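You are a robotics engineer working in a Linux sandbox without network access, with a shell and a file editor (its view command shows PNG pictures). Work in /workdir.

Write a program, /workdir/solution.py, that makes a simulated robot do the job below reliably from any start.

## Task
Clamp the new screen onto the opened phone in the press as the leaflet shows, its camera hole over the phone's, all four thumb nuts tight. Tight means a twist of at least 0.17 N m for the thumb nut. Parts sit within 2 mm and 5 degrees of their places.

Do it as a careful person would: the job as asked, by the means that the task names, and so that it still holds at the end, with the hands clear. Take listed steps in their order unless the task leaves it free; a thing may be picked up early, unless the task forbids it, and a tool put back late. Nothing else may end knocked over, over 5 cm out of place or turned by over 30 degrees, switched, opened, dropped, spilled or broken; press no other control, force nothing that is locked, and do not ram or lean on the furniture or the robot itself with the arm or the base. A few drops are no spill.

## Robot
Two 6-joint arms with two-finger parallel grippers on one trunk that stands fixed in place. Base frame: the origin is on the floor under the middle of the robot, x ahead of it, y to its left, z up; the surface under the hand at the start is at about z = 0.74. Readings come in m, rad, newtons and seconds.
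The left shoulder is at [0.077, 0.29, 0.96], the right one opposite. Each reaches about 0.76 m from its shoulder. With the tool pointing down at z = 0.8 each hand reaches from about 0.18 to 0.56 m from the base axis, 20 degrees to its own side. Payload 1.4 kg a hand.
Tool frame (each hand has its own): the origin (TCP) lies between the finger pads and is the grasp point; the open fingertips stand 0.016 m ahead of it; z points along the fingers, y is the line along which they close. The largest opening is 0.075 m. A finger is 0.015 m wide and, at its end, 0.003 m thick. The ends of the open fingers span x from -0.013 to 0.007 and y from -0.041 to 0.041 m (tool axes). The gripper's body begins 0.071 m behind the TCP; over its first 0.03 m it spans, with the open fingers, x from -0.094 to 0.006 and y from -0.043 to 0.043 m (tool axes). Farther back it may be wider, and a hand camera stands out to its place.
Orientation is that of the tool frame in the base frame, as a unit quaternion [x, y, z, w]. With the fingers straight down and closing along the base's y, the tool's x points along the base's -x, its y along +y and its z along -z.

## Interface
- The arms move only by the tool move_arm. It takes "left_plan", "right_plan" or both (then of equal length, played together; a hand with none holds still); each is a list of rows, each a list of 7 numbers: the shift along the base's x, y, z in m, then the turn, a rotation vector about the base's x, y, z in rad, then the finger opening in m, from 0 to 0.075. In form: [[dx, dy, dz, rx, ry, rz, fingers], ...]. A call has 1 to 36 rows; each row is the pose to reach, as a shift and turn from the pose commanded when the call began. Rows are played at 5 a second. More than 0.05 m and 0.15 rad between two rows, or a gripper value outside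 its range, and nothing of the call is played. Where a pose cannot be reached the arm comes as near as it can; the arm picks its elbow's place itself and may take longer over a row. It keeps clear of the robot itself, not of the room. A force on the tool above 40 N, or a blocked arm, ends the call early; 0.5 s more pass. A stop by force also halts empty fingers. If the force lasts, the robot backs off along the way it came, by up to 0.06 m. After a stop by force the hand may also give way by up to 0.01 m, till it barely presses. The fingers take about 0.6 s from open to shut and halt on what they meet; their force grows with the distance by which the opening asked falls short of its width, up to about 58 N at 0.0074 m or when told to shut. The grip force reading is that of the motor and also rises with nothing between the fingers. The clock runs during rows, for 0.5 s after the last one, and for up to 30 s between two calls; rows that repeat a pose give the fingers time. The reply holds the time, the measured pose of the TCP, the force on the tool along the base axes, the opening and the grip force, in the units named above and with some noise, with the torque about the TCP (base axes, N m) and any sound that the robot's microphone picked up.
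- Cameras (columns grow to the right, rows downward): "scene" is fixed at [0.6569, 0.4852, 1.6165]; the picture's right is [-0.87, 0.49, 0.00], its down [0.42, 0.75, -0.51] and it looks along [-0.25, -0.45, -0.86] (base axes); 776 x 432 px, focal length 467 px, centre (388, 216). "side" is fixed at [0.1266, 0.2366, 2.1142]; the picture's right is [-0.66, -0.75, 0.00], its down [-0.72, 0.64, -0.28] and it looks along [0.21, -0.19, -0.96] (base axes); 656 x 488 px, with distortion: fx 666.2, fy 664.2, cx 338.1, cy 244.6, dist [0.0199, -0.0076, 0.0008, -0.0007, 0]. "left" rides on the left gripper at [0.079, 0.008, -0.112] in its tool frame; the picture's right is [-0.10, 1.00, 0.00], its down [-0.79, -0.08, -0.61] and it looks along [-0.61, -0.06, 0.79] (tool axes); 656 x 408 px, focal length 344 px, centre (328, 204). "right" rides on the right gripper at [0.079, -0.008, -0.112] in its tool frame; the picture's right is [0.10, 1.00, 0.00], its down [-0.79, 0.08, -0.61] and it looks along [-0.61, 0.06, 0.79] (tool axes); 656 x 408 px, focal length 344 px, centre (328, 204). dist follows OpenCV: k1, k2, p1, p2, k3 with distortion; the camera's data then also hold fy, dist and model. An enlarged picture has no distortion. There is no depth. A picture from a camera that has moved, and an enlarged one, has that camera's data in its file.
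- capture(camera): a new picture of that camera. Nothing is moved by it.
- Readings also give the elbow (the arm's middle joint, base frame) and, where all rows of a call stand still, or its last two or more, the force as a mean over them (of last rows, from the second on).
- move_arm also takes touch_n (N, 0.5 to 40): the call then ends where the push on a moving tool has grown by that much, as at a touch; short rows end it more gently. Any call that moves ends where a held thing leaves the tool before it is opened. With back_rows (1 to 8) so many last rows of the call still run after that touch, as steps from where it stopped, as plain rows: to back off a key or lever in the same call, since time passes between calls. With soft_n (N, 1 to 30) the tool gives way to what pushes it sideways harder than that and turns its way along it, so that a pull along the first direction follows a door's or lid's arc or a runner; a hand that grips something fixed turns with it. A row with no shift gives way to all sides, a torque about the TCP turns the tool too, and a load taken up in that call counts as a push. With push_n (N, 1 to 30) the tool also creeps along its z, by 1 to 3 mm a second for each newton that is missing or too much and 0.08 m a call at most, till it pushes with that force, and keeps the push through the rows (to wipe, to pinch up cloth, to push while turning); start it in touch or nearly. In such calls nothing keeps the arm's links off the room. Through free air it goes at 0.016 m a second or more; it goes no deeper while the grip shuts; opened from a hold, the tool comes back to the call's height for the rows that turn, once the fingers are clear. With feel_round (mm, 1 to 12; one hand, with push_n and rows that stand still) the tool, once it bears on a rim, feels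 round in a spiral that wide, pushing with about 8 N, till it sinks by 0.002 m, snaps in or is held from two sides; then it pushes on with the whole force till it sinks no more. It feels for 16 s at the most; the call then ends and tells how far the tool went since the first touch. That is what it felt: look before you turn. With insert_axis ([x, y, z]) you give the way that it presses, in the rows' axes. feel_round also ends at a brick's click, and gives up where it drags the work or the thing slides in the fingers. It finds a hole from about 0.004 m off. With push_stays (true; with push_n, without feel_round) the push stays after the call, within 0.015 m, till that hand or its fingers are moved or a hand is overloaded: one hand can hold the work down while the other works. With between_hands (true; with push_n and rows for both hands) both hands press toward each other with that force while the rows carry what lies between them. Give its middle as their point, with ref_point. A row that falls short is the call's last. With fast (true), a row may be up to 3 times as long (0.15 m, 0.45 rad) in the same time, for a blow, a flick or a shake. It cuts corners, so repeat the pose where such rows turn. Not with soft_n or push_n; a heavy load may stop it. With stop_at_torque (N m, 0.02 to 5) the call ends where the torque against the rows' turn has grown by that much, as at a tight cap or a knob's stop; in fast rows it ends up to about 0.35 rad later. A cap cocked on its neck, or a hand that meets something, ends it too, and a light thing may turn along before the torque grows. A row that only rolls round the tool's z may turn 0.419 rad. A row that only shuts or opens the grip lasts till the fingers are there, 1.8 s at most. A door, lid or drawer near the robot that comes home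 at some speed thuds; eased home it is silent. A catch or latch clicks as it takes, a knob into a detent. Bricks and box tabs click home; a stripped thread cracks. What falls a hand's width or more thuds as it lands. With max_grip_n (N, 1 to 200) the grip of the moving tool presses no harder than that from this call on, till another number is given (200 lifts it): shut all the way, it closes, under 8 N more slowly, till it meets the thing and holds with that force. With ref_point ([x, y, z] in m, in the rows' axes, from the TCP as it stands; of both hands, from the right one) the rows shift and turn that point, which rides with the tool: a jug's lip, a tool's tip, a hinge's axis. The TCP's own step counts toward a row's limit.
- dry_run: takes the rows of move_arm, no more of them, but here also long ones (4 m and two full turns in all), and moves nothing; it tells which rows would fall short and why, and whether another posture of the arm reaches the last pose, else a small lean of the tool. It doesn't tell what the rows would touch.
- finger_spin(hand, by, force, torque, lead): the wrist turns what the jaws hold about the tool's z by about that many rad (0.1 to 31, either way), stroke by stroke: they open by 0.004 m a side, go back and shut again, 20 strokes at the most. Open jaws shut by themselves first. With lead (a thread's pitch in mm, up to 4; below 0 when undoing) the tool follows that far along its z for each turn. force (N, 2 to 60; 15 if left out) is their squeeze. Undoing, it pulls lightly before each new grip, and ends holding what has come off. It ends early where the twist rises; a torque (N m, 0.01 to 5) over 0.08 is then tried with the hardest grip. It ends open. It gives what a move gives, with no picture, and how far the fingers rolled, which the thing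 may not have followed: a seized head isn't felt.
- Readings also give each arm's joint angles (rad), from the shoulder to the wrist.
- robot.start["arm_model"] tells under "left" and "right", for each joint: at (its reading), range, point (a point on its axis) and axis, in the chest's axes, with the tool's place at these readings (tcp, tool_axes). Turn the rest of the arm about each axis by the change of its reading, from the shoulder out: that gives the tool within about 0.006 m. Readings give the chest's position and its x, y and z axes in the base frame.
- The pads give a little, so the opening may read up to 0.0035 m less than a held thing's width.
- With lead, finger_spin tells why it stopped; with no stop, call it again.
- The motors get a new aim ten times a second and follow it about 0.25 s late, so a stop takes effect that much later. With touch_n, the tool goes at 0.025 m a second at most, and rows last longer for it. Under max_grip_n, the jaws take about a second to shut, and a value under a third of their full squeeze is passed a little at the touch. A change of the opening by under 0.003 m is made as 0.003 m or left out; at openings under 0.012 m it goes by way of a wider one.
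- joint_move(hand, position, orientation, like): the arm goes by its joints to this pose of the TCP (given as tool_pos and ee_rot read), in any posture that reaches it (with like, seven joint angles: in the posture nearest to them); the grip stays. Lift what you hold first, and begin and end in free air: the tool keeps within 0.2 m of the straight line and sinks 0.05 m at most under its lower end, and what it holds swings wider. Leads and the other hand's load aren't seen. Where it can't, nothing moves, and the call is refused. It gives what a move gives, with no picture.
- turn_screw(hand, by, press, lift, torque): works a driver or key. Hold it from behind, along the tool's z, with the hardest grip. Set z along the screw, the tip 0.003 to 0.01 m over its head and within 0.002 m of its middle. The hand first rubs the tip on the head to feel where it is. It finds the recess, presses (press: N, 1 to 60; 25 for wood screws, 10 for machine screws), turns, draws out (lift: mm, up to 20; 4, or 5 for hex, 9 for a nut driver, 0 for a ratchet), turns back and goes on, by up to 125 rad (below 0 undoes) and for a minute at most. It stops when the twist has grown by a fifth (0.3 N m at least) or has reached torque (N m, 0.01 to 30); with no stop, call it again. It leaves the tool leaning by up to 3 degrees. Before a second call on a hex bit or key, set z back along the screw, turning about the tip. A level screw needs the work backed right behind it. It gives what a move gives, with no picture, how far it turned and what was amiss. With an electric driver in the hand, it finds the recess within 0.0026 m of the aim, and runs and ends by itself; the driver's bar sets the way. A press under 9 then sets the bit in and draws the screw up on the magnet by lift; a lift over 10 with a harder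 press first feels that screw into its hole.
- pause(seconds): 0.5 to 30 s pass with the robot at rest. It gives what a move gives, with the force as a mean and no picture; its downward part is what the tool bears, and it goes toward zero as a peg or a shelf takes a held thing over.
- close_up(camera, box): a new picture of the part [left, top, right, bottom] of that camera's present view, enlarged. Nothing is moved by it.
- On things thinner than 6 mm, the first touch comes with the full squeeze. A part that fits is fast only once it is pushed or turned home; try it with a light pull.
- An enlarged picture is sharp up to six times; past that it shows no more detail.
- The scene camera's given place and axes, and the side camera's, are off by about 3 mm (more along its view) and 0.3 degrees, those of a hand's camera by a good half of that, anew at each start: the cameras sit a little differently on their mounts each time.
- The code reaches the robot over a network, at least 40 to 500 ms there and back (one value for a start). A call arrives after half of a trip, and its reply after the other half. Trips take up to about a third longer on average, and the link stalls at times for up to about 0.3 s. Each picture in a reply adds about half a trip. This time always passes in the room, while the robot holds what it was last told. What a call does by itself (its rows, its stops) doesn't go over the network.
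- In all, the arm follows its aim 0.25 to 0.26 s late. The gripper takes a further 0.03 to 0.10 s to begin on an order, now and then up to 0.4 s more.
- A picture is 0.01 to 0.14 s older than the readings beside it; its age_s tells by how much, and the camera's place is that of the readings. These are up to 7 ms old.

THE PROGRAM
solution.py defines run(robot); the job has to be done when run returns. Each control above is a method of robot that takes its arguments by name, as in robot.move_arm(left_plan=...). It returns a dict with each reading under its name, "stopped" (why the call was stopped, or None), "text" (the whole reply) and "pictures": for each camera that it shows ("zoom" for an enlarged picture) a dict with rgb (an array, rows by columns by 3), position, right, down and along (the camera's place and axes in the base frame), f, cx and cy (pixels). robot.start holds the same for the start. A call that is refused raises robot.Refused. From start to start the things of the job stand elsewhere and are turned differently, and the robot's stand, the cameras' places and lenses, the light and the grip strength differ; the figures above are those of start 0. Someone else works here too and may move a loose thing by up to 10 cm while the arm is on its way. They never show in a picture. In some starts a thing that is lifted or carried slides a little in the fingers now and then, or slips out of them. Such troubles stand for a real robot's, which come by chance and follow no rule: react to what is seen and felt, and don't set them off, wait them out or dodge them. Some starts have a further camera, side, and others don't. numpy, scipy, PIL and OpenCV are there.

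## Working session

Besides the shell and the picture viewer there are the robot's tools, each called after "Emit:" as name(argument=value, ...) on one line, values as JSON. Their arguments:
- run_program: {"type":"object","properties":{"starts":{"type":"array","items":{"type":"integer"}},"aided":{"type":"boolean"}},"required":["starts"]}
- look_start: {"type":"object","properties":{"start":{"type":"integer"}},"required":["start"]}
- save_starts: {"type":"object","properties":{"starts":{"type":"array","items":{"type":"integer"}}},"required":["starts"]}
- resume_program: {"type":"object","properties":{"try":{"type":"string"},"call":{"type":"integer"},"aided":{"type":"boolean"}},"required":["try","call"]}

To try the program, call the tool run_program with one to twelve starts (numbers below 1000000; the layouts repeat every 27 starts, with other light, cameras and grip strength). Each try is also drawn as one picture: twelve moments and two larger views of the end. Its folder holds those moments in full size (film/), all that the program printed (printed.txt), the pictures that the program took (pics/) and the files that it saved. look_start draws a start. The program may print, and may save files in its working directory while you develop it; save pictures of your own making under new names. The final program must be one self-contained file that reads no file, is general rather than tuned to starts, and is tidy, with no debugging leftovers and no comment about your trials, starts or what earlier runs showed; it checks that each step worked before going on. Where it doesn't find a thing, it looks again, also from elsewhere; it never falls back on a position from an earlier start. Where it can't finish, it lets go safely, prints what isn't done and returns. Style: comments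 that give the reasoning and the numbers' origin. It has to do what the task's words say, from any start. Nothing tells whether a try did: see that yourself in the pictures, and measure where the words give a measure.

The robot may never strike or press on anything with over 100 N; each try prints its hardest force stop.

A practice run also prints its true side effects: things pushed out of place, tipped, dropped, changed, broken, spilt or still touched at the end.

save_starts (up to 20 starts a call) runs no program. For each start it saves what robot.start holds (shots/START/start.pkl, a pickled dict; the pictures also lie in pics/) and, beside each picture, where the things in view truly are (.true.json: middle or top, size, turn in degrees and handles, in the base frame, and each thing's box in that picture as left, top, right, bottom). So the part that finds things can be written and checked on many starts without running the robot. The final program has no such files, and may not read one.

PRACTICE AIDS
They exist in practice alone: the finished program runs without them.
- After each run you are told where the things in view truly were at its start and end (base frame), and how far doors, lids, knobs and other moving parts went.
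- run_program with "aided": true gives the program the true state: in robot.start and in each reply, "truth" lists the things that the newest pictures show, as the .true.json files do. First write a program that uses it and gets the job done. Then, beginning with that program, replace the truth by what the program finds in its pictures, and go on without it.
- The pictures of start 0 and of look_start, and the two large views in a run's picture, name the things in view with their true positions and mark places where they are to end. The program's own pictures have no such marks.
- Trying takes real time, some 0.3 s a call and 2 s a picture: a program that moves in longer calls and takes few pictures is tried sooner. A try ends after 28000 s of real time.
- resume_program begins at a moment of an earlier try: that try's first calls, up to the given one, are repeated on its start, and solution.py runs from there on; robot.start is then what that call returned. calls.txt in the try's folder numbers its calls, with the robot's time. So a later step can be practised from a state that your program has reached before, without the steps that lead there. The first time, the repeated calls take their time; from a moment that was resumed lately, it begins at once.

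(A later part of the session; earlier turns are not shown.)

View /workdir/runs/058_start20/film.png

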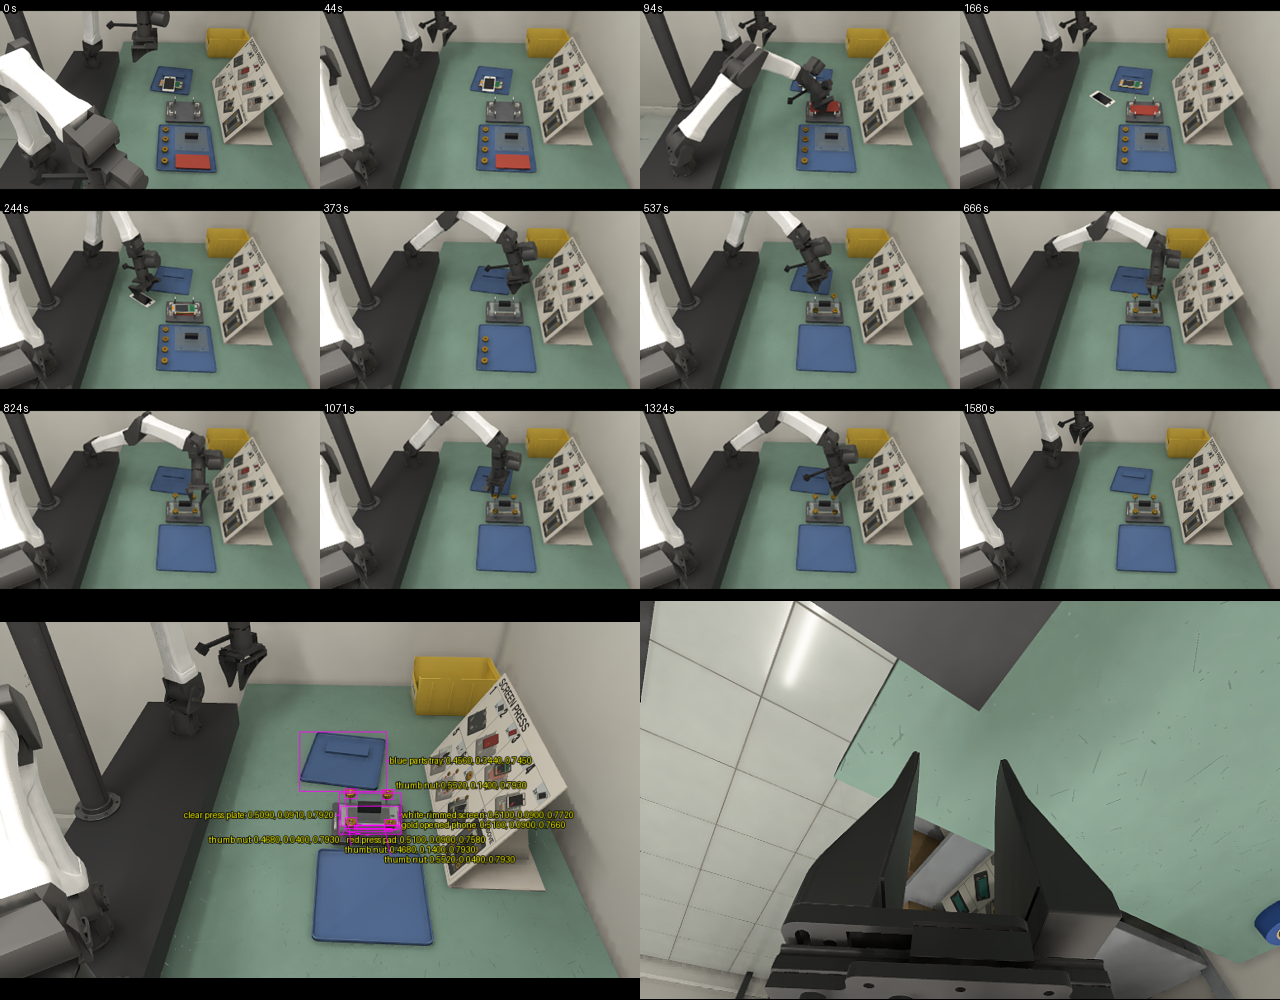

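View /workdir/runs/058_start21/film.png

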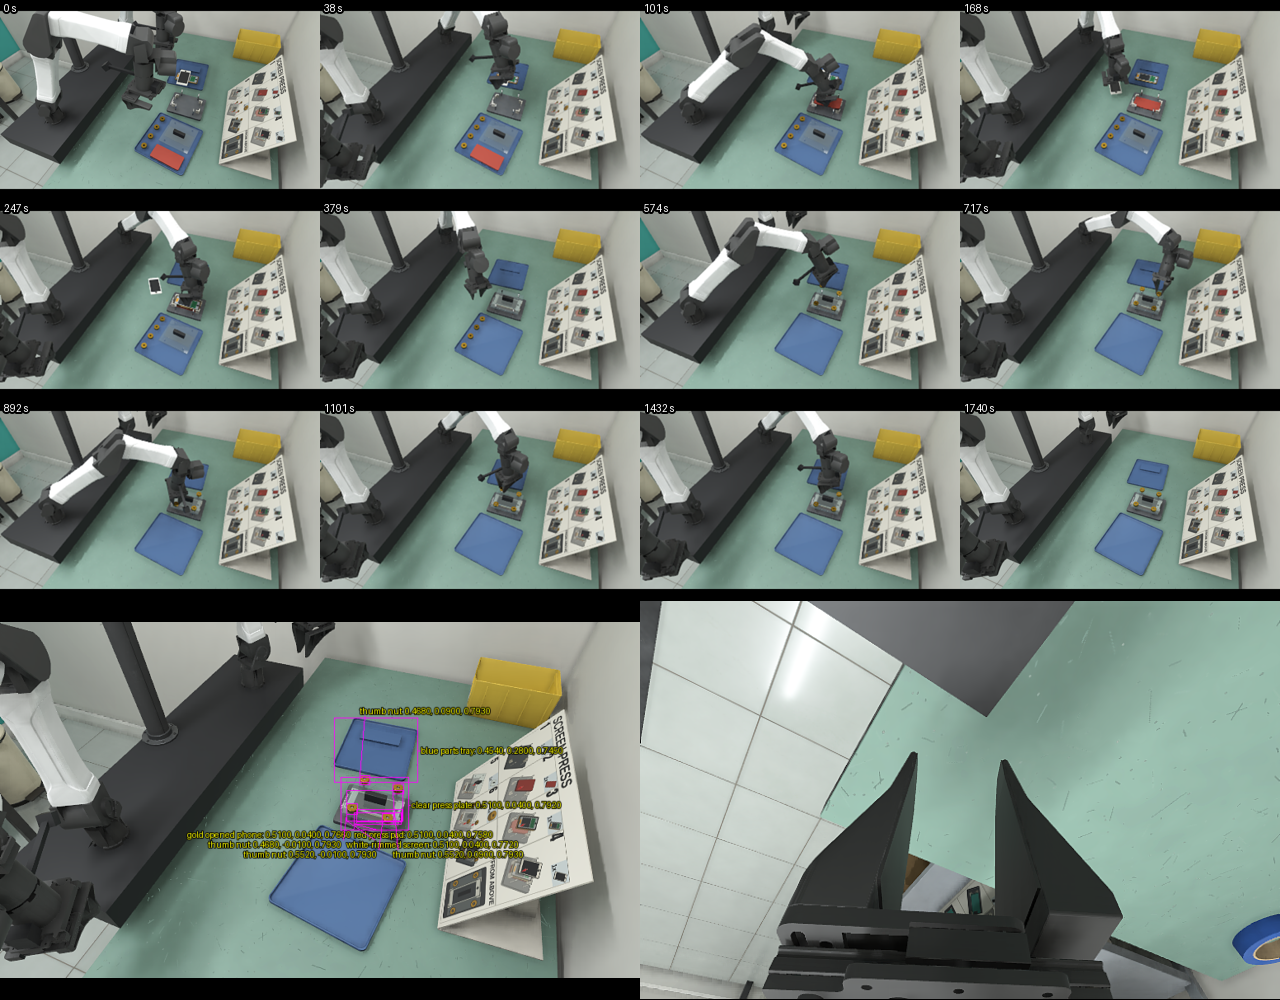

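View /workdir/runs/058_start22/film.png

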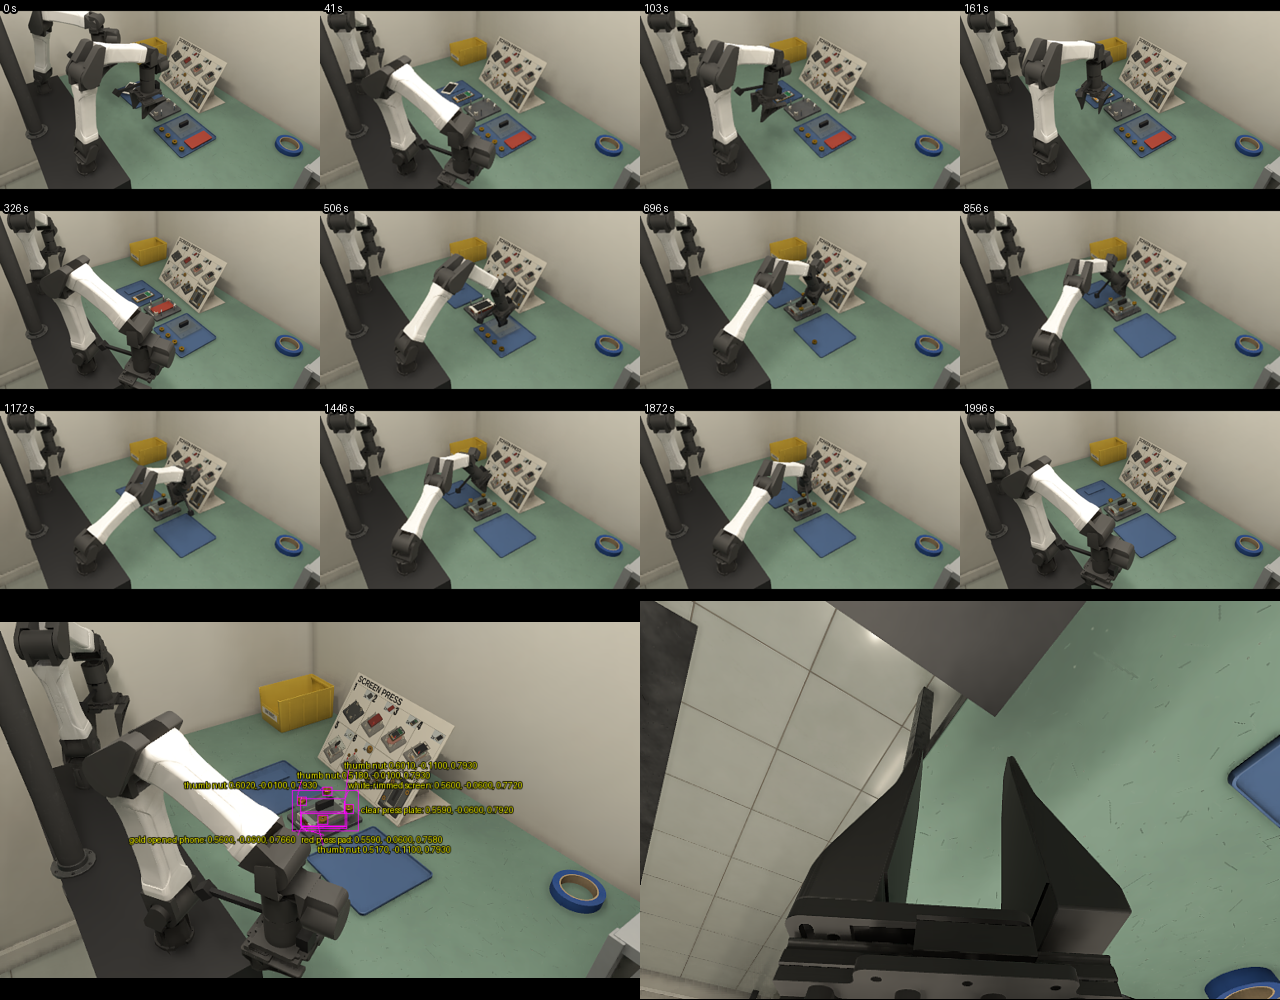

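View /workdir/runs/058_start23/film.png

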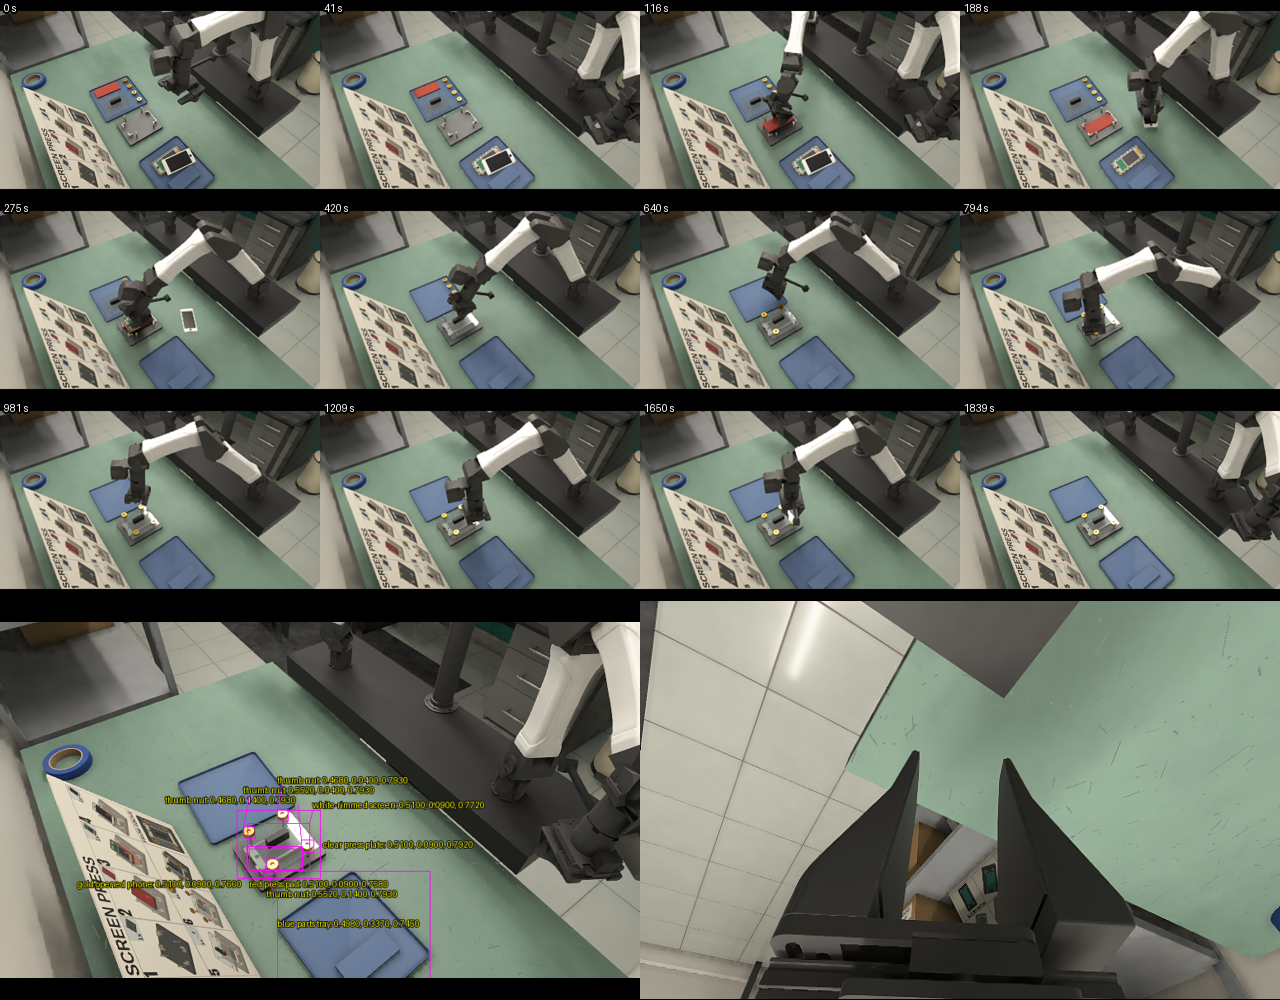

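View /workdir/runs/058_start24/film.png

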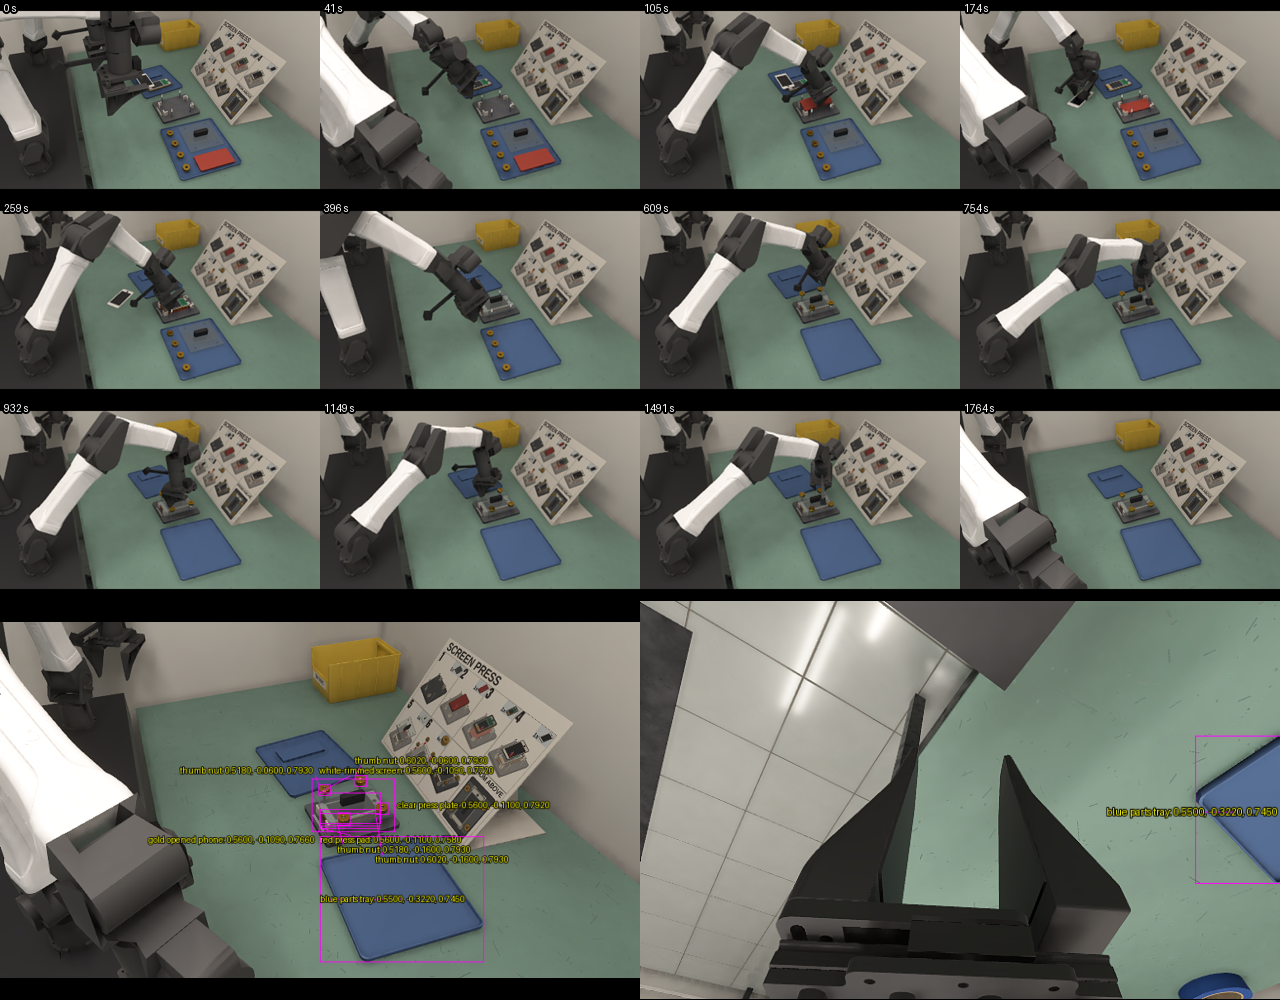

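View /workdir/runs/058_start25/film.png

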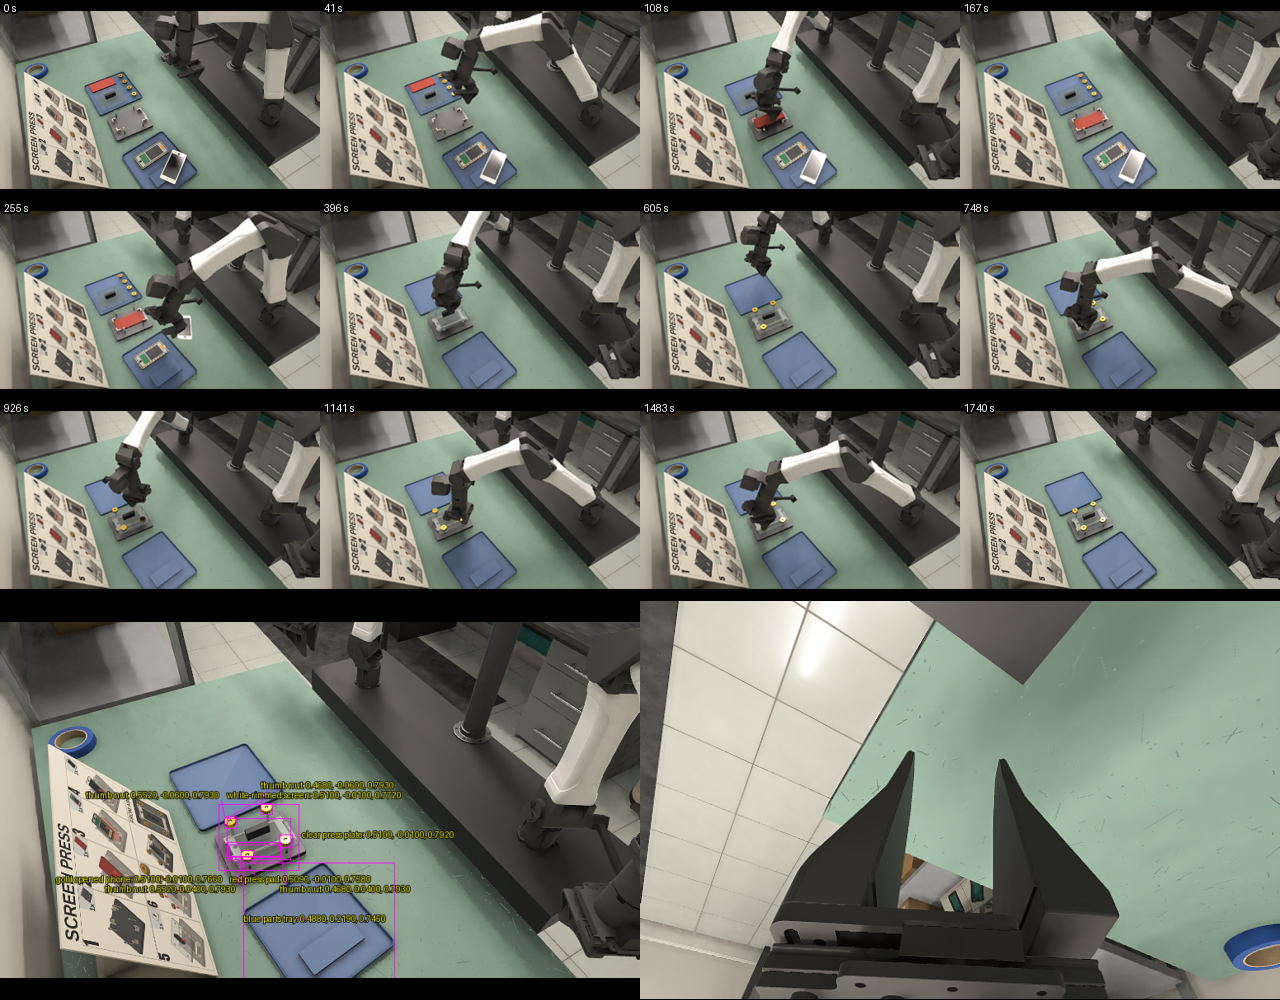

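View /workdir/runs/058_start26/film.png

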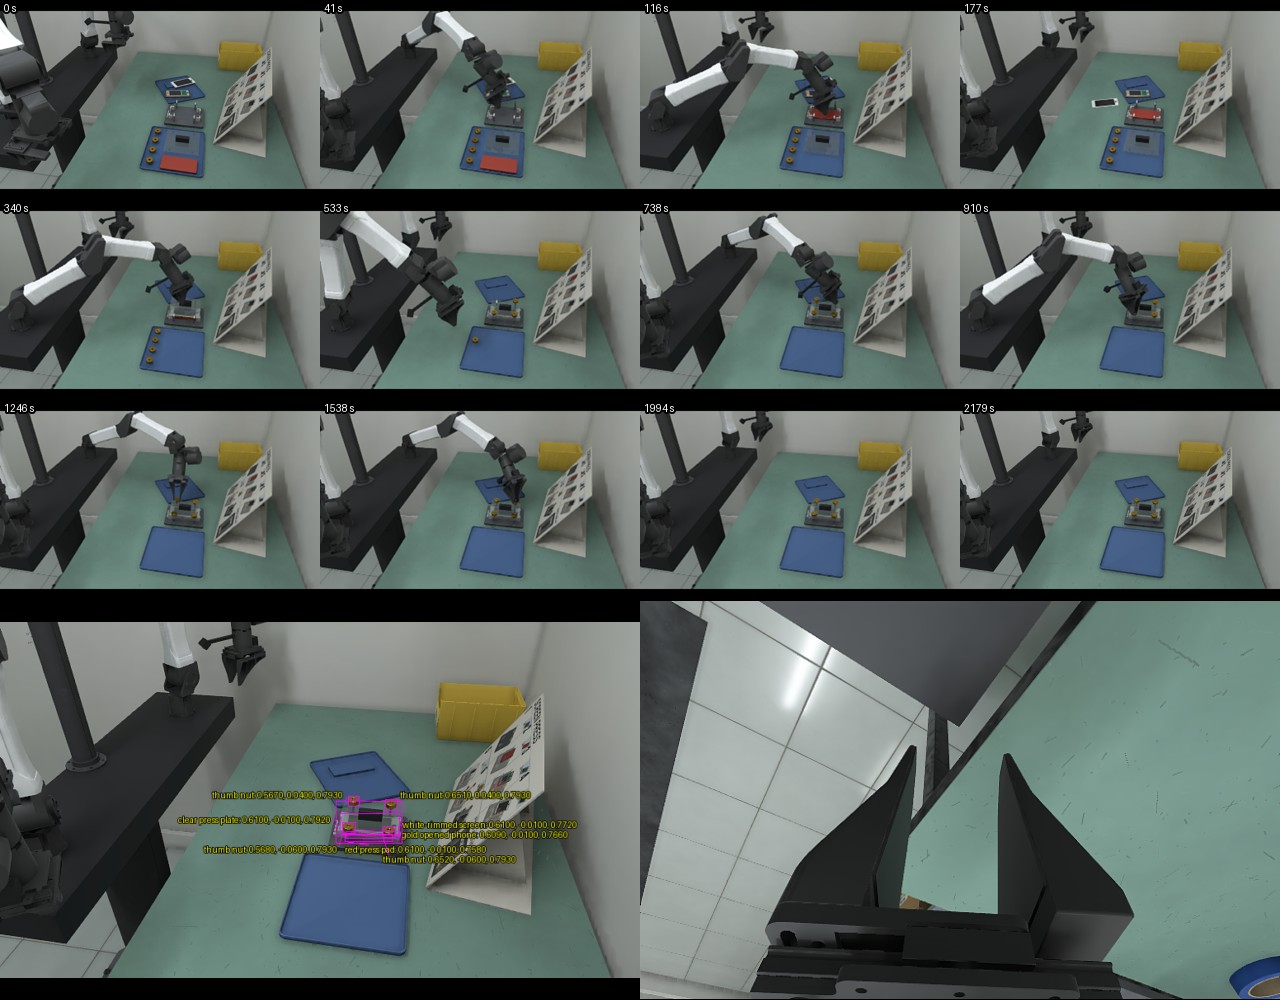

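```bash
cd /workdir; for s in 20 21 22 23 24 25 26; do echo "== $s"; cat runs/058_start$s/printed.txt | head -30; done
```

```text
== 20
Trouble in setting on nut 3: the right camera does not show the nut where it was.
The screen is clamped on; all four nuts hold against 0.3 N m.
== 21
Trouble in setting on nut 4: the right camera does not show the nut where it was.
The screen is clamped on; all four nuts hold against 0.3 N m.
== 22
The screen is clamped on; all four nuts hold against 0.3 N m.
== 23
The screen is clamped on; all four nuts hold against 0.3 N m.
== 24
The screen is clamped on; all four nuts hold against 0.3 N m.
== 25
Trouble in laying in the phone: the fingers did not close on the screen.
Trouble in setting on nut 4: the right camera does not show the nut where it was.
The screen is clamped on; all four nuts hold against 0.3 N m.
== 26
The screen is clamped on; all four nuts hold against 0.3 N m.
```

```bash
cd /workdir; ls runs | sed 's/.*start//' | sort -n | uniq | tr '\n' ' '; echo; ls shots | sort -n | tr '\n' ' '
```

```text
0 1 2 3 4 5 6 7 8 9 10 11 12 13 14 15 16 18 20 21 22 23 24 25 26 27 28 29 30 31 32 33 34 35 36 37 38 39 40 43 45 54 55 56 57 58 60 61 62 63 65 66 68 71 73 82 83 91 92 108 116 123 126 140 141 145 150 152 154 163 170 174 176 179 181 189 191 192 193 196 198 200 202 205 207 216 217 220 223 225 229 230 233 234 235 245 246 248 251 255 270 271 274 286 
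0 1 2 3 4 5 6 7 8 9 10 11 12 13 14 15 16 17 18 19 27 28 29 30 31 32 33 34 35 36 37 38 39 40 41 42 43 44 45 46 57 59 60 61 62 63 64 65 66 67 68 69 70 71 72 73 81 82 83 84 85 86 87 88 89 90 91 92 93 94 95 96 97 98 99 100 108 109 110 111 112 113 114 115 116 117 118 119 120 121 122 123 124 125 126 127 135 136 137 138 
```

Emit:
run_program(starts=[1010,4447,31337])

```text
start 1010: the program ran to its end; ended at 2011 s after 1152 calls; force stops 0; side effects: none; picture: runs/059_start1010/film.png
truly, at the start (base frame, m): red press pad middle [0.567, -0.333, 0.748], turned -89.0 degrees; gold opened phone middle [0.569, 0.107, 0.748], turned -92.0 degrees; white-rimmed screen middle [0.594, 0.223, 0.752], turned -101.0 degrees; clear press plate middle [0.565, -0.225, 0.762], turned -89.0 degrees; thumb nut middle [0.461, -0.185, 0.751], turned -89.0 degrees; thumb nut middle [0.462, -0.237, 0.751], turned -89.0 degrees; thumb nut middle [0.462, -0.289, 0.751], turned -89.0 degrees; thumb nut middle [0.463, -0.341, 0.751], turned -89.0 degrees; screen press bed middle [0.56, -0.06, 0.769], turned -90.0 degrees; blue parts tray middle [0.57, 0.153, 0.745], turned -92.0 degrees
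truly, at the end (base frame, m): red press pad middle [0.56, -0.061, 0.758], turned -90.0 degrees; gold opened phone middle [0.559, -0.06, 0.766], turned -90.0 degrees; white-rimmed screen middle [0.56, -0.06, 0.772], turned -90.0 degrees; clear press plate middle [0.56, -0.06, 0.792], turned -90.0 degrees; thumb nut middle [0.602, -0.01, 0.793], turned -139.0 degrees; thumb nut middle [0.518, -0.11, 0.793], turned -114.0 degrees; thumb nut middle [0.602, -0.11, 0.793], turned -113.0 degrees; thumb nut middle [0.518, -0.01, 0.793], turned -102.0 degrees
Trouble in laying in the screen: the right arm stopped: stopped in row 6 (right hand): the held thing left the tool; the commanded pose is now the measured one.
The screen is clamped on; all four nuts hold against 0.3 N m.

start 4447: the program ran to its end; ended at 1660 s after 1038 calls; force stops 0; side effects: none; picture: runs/059_start4447/film.png
truly, at the start (base frame, m): red press pad middle [0.521, -0.247, 0.748], turned -99.0 degrees; gold opened phone middle [0.461, 0.221, 0.748], turned -89.0 degrees; white-rimmed screen middle [0.476, 0.246, 0.754], turned -42.0 degrees; clear press plate middle [0.538, -0.14, 0.762], turned -99.0 degrees; thumb nut middle [0.441, -0.083, 0.751], turned -99.0 degrees; thumb nut middle [0.433, -0.134, 0.751], turned -99.0 degrees; thumb nut middle [0.426, -0.185, 0.751], turned -99.0 degrees; thumb nut middle [0.418, -0.237, 0.751], turned -99.0 degrees; blue parts tray middle [0.508, -0.172, 0.745], turned -99.0 degrees; blue parts tray middle [0.461, 0.267, 0.745], turned -89.0 degrees; screen press bed middle [0.51, 0.04, 0.769], turned -90.0 degrees
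truly, at the end (base frame, m): red press pad middle [0.509, 0.04, 0.758], turned -90.0 degrees; gold opened phone middle [0.51, 0.041, 0.766], turned -90.0 degrees; white-rimmed screen middle [0.51, 0.041, 0.772], turned -90.0 degrees; clear press plate middle [0.509, 0.041, 0.792], turned -90.0 degrees; thumb nut middle [0.468, 0.09, 0.793], turned -134.0 degrees; thumb nut middle [0.552, 0.09, 0.793], turned -154.0 degrees; thumb nut middle [0.551, -0.01, 0.793], turned -137.0 degrees; thumb nut middle [0.467, -0.01, 0.793], turned -121.0 degrees; blue parts tray middle [0.461, 0.268, 0.745], turned -89.0 degrees
The screen is clamped on; all four nuts hold against 0.3 N m.

start 31337: the program ran to its end; ended at 1984 s after 1240 calls; force stops 0; side effects: none; picture: runs/059_start31337/film.png
truly, at the start (base frame, m): red press pad middle [0.578, -0.287, 0.748], turned -89.0 degrees; gold opened phone middle [0.532, 0.198, 0.748], turned -73.0 degrees; white-rimmed screen middle [0.523, 0.251, 0.754], turned -85.0 degrees; clear press plate middle [0.575, -0.179, 0.762], turned -89.0 degrees; thumb nut middle [0.47, -0.14, 0.751], turned -89.0 degrees; thumb nut middle [0.471, -0.192, 0.751], turned -89.0 degrees; thumb nut middle [0.473, -0.244, 0.751], turned -89.0 degrees; thumb nut middle [0.474, -0.296, 0.751], turned -89.0 degrees; blue parts tray middle [0.551, -0.216, 0.745], turned -89.0 degrees; screen press bed middle [0.56, -0.01, 0.769], turned -90.0 degrees; blue parts tray middle [0.519, 0.242, 0.745], turned -73.0 degrees
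truly, at the end (base frame, m): red press pad middle [0.56, -0.01, 0.758], turned -90.0 degrees; gold opened phone middle [0.56, -0.01, 0.766], turned -90.0 degrees; white-rimmed screen middle [0.56, -0.01, 0.772], turned -90.0 degrees; clear press plate middle [0.56, -0.01, 0.792], turned -90.0 degrees; thumb nut middle [0.602, 0.04, 0.793], turned -140.0 degrees; thumb nut middle [0.518, -0.06, 0.793], turned -178.0 degrees; thumb nut middle [0.602, -0.06, 0.793], turned -126.0 degrees; thumb nut middle [0.518, 0.04, 0.793], turned -95.0 degrees; blue parts tray middle [0.519, 0.242, 0.745], turned -73.0 degrees
The screen is clamped on; all four nuts hold against 0.3 N m.
```

View /workdir/runs/059_start1010/film.png

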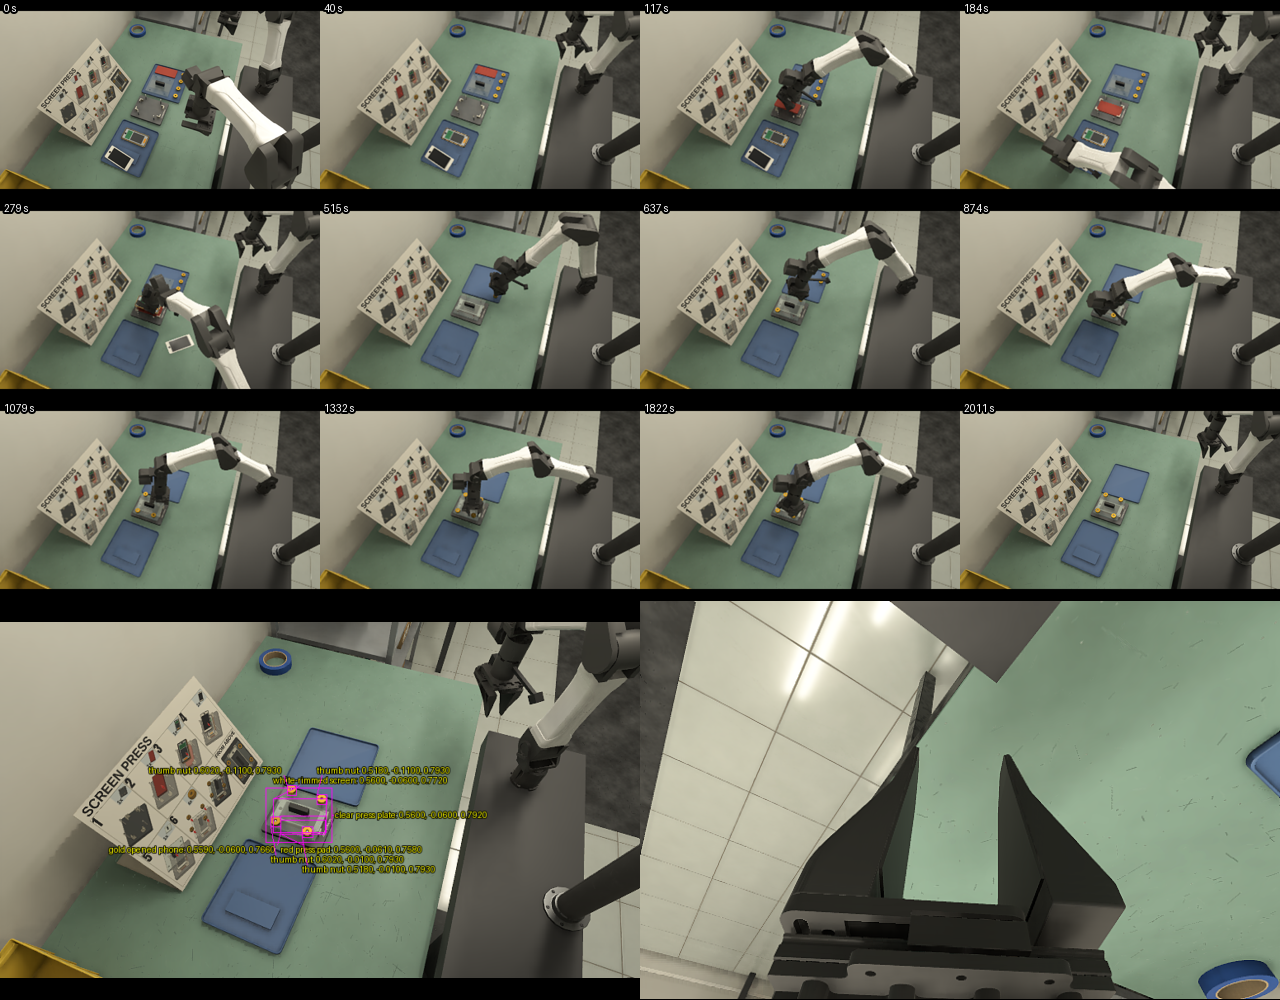

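View /workdir/runs/059_start4447/film.png

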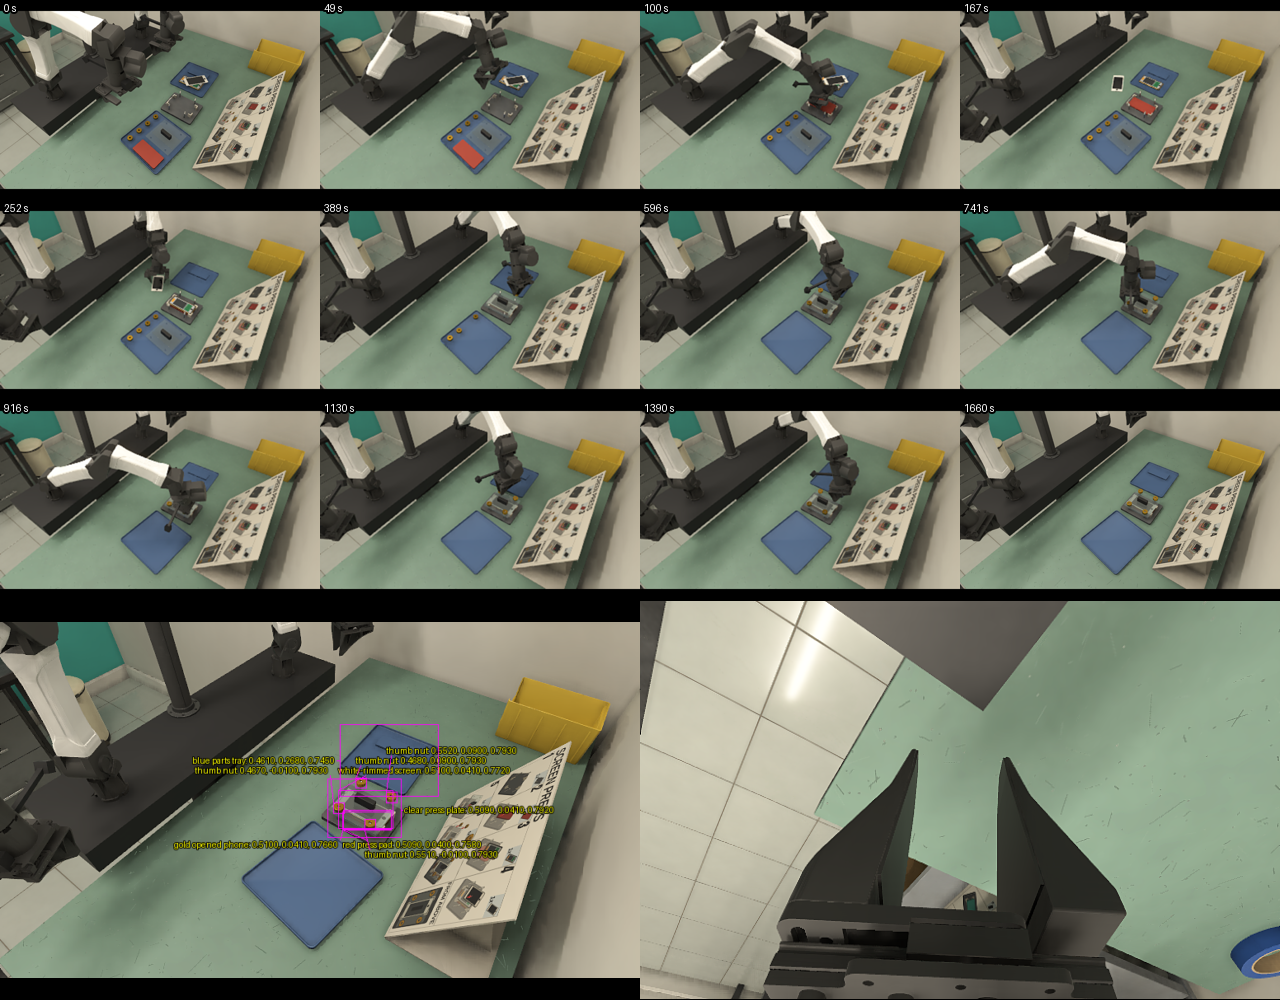

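View /workdir/runs/059_start31337/film.png

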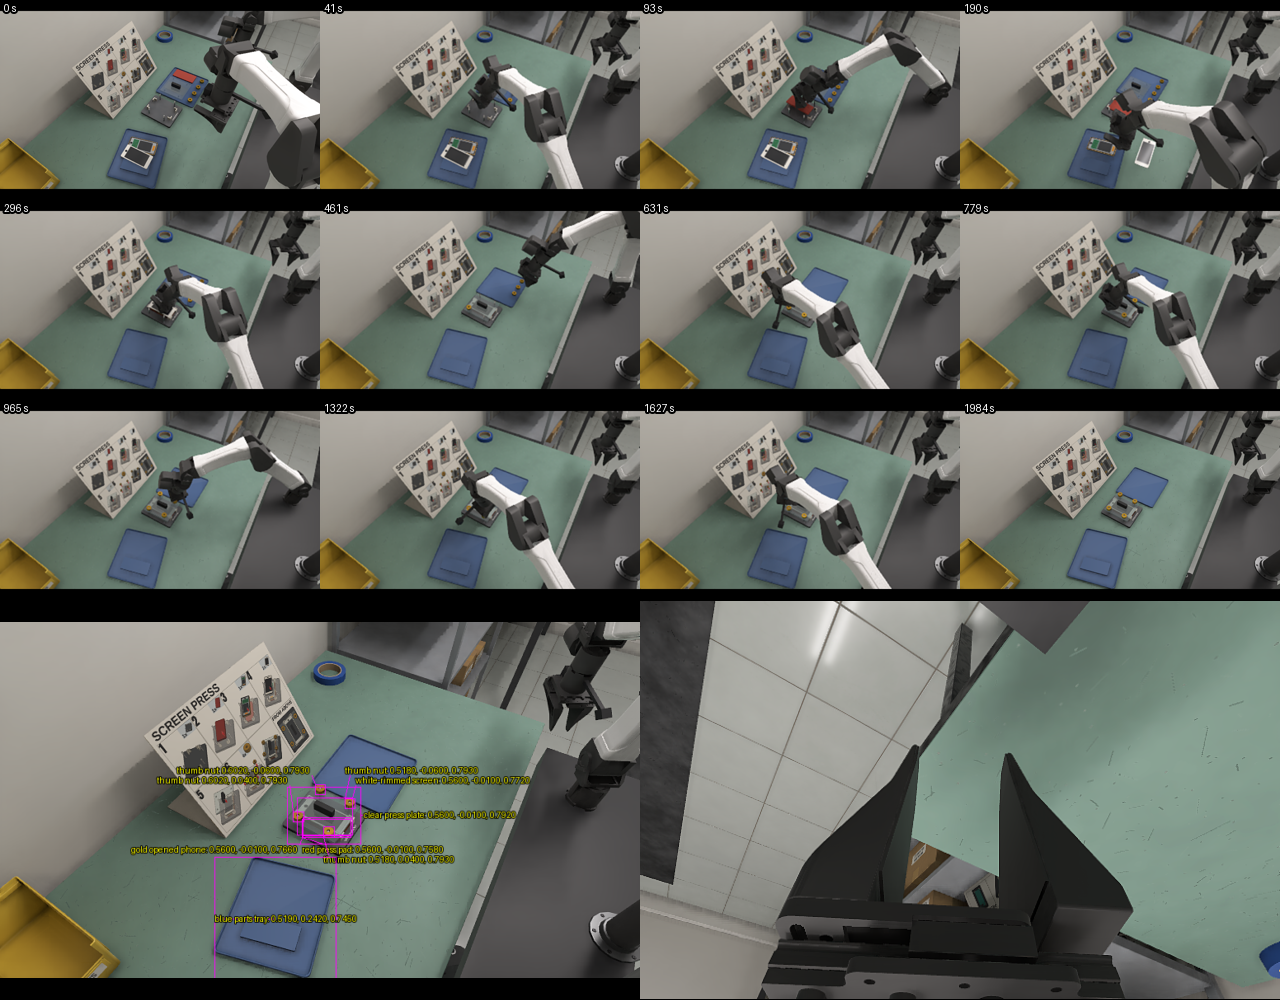

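```bash
cd /workdir; md5sum solution.py runs/059_start*/solution.py runs/058_start*/solution.py; head -5 runs/059_start1010/calls.txt | cut -c1-300; grep -n -i -E "left the tool|thud|crack|click" runs/059_start*/calls.txt runs/058_start*/calls.txt | cut -c1-260 | head -20; ls runs/059_start1010/pics | wc -l
```

```text
ce3f40ad133bd375cbd87b104a9c72d7  solution.py
ce3f40ad133bd375cbd87b104a9c72d7  runs/059_start1010/solution.py
ce3f40ad133bd375cbd87b104a9c72d7  runs/059_start31337/solution.py
ce3f40ad133bd375cbd87b104a9c72d7  runs/059_start4447/solution.py
ce3f40ad133bd375cbd87b104a9c72d7  runs/058_start20/solution.py
ce3f40ad133bd375cbd87b104a9c72d7  runs/058_start21/solution.py
ce3f40ad133bd375cbd87b104a9c72d7  runs/058_start22/solution.py
ce3f40ad133bd375cbd87b104a9c72d7  runs/058_start23/solution.py
ce3f40ad133bd375cbd87b104a9c72d7  runs/058_start24/solution.py
ce3f40ad133bd375cbd87b104a9c72d7  runs/058_start25/solution.py
ce3f40ad133bd375cbd87b104a9c72d7  runs/058_start26/solution.py
1 0.2 s capture
2 3.0 s close_up
3 4.2 s close_up
4 4.9 s close_up
5 5.7 s close_up
542
```

```bash
cd /workdir; awk '$2>290 && $2<440' runs/059_start1010/calls.txt | cut -c1-110 | head -150 | column -c 200 | head -70; ls runs/059_start1010/pics | grep png | sed -n 40,110p | tr '\n' ' '; ls runs/059_start1010/film; grep -n "where it was" solution.py
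```

```text
046_zoom.png 047_zoom.png 051_left.png 055_zoom.png 056_zoom.png 062_right.png 066_zoom.png 070_right.png 074_zoom.png 080_zoom.png 090_zoom.png 096_zoom.png 1004_zoom.png 100_zoom.png 1012_zoom.png 1016_zoom.png 1019_zoom.png 1022_zoom.png 1025_zoom.png 1036_zoom.png 103_zoom.png 1042_zoom.png 1047_zoom.png 1050_zoom.png 1053_zoom.png 1056_zoom.png 1061_zoom.png 1066_zoom.png 1069_zoom.png 1072_zoom.png 1075_zoom.png 1078_zoom.png 107_zoom.png 1083_zoom.png 1088_zoom.png 1093_zoom.png 1096_zoom.png 1100_zoom.png 1103_zoom.png 1108_zoom.png 110_zoom.png 1115_zoom.png 1119_zoom.png 1122_zoom.png 1125_zoom.png 1128_zoom.png 1133_zoom.png 1140_zoom.png 1145_zoom.png 1148_zoom.png 114_zoom.png 1151_zoom.png 1154_zoom.png 1159_zoom.png 1165_zoom.png 1169_zoom.png 1172_zoom.png 1175_zoom.png 1178_zoom.png 117_zoom.png 1186_zoom.png 1193_zoom.png 1198_zoom.png 1201_zoom.png 1204_zoom.png 1207_zoom.png 1212_zoom.png 1217_zoom.png 122_zoom.png 127_zoom.png 132_left.png 00_0s.png
01_40s.png
02_117s.png
03_184s.png
04_279s.png
05_515s.png
06_637s.png
07_874s.png
08_1079s.png
09_1332s.png
10_1822s.png
11_2011s.png
1358:        raise Trouble(f'the {arm.hand} camera does not show the {lost[0]} where it was')
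1712:        """What is hidden now is taken to be where it was last seen; the hand looks before it touches it."""bash: column: command not found
```

```bash
cd /workdir; awk '$2>290 && $2<440' runs/059_start1010/calls.txt | cut -c1-120 | tr '\n' ';' ; echo; sed -n 1325,1362p solution.py; ls runs/059_start1010/pics | grep png | sort -n | awk -F_ '$1>200 && $1<400' | tr '\n' ' '; cat runs/059_start1010/pics/046_zoom.json | head -c 700
```

```text
199 290.6 s pause;200 290.9 s close_up;201 292.7 s move_arm;202 294.1 s pause;203 294.4 s close_up;204 297.6 s move_arm;205 299.0 s pause;206 299.3 s close_up;207 301.2 s move_arm;208 302.3 s move_arm;209 303.7 s pause;210 304.0 s close_up;211 306.3 s move_arm;212 308.4 s move_arm;213 309.8 s pause;214 310.1 s close_up;215 319.7 s move_arm;216 325.4 s move_arm;217 326.7 s pause;218 327.0 s capture;219 329.4 s move_arm;220 330.7 s pause;221 331.0 s close_up;222 333.2 s move_arm;223 334.5 s pause;224 334.8 s close_up;225 336.8 s move_arm;226 338.0 s move_arm;227 340.1 s move_arm;228 343.4 s move_arm;229 344.7 s pause;230 346.1 s pause;231 348.4 s move_arm;232 354.2 s move_arm;233 354.6 s capture;234 357.0 s close_up;235 358.0 s close_up;236 358.7 s close_up;237 359.4 s close_up;238 360.0 s close_up;239 361.1 s close_up;240 362.2 s close_up;241 364.0 s close_up;242 364.7 s close_up;243 365.3 s close_up;244 365.9 s close_up;245 366.4 s close_up;246 375.0 s move_arm;247 376.4 s pause;248 376.8 s capture;249 379.6 s move_arm;250 380.9 s pause;251 381.2 s close_up;252 383.3 s move_arm;253 384.4 s move_arm;254 385.5 s move_arm;255 386.6 s move_arm;256 387.9 s pause;257 388.3 s close_up;258 390.2 s move_arm;259 391.3 s move_arm;260 393.4 s move_arm;261 395.4 s move_arm;262 396.8 s pause;263 397.1 s close_up;264 399.9 s move_arm;265 403.0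 s move_arm;266 404.0 s move_arm;267 405.3 s pause;268 405.7 s close_up;269 408.5 s move_arm;270 409.5 s move_arm;271 410.9 s pause;272 411.2 s close_up;273 413.1 s move_arm;274 414.4 s pause;275 414.8 s close_up;276 416.7 s move_arm;277 418.0 s pause;278 418.4 s close_up;279 420.1 s move_arm;280 421.4 s pause;281 421.8 s close_up;282 423.4 s move_arm;283 424.7 s pause;284 425.0 s close_up;285 427.6 s move_arm;286 428.9 s pause;287 429.3 s close_up;288 430.8 s move_arm;289 431.9 s move_arm;290 433.2 s pause;291 433.5 s close_up;292 435.7 s move_arm;293 437.8 s move_arm;294 439.1 s pause;295 439.4 s close_up;
            points = np.vstack([points, arm.grip(HOLDS[arm.load.kind].skin)])
        for z in TABLE + np.arange(.02, .2, .012):      # the lowest way that leaves 15 mm for the arm's sag and swing
            up, over = (pose.raised(max(z - pose.p[2], 0)) for pose in (start, goal))
            if all(pose(points)[:, 2].min() > TABLE + 15 * MM and gap(pose(points), things) > 14 * MM
                   for pose in [up] + arm.line(up, over, .015)):
                break
        if up.p[2] > start.p[2]:
            arm.move(up, step=.012)
        if np.linalg.norm(goal.p - start.p) > .1:
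            arm.latest = np.zeros(6)
        arm.move(over)
        if over.p[2] > goal.p[2]:
            arm.move(goal, step=.012)

    def park(self, arm):
        if np.linalg.norm(arm.pose.p - arm.rest.p) > .05:
            self.travel(arm, arm.rest)

    def take_turn(self, arm):
        for other in self.arms:
            if other is not arm:
                self.park(other)

    def see(self, arm, thing, zoom=True):
        """Looks from the hand, and makes sure that the thing and the held part show about where they are expected."""
        wanted = [thing] + [arm.load] * bool(arm.load)
        target = thing if thing.kind == 'nut' or not thing.seat else None
        for focus, wide in [(wanted if zoom else (), 1), ((), 2)]:
            shown = self.look(arm, target, focus, wide)
            shown += [self.bed] * any(part.seat for part in shown)
            lost = [part.kind for part in wanted if part not in shown]
            if not lost:
                return
        raise Trouble(f'the {arm.hand} camera does not show the {lost[0]} where it was')

    def vantage(self, tool):
        """Back along the fingers from a tool pose: safe even if the hand is 20 mm off, and with a wide view."""
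        pose = tool @ Pose([.015, 0, -.11])
204_zoom.png 208_zoom.png 215_zoom.png 220_zoom.png 223_zoom.png 227_zoom.png 230_zoom.png 233_zoom.png 237_zoom.png 240_zoom.png 244_zoom.png 249_zoom.png 254_right.png 257_zoom.png 260_zoom.png 270_scene.png 271_zoom.png 272_zoom.png 273_zoom.png 274_zoom.png 275_zoom.png 276_zoom.png 277_zoom.png 278_zoom.png 279_zoom.png 280_zoom.png 281_zoom.png 282_zoom.png 286_right.png 289_zoom.png 295_zoom.png 302_zoom.png 307_zoom.png 311_zoom.png 314_zoom.png 318_zoom.png 321_zoom.png 324_zoom.png 327_zoom.png 331_zoom.png 336_zoom.png 339_right.png 342_zoom.png 345_zoom.png 351_zoom.png 356_zoom.png 365_zoom.png 380_zoom.png 384_zoom.png 387_right.png 391_zoom.png 395_zoom.png {"position": [0.329, 0.3986, 1.6427], "right": [-0.9385, -0.3453, 0.0], "down": [-0.2919, 0.7936, -0.5339], "along": [0.1843, -0.501, -0.8456], "f": 2846.5, "cx": 47.5, "cy": 597.0, "age_s": 0.024}
```

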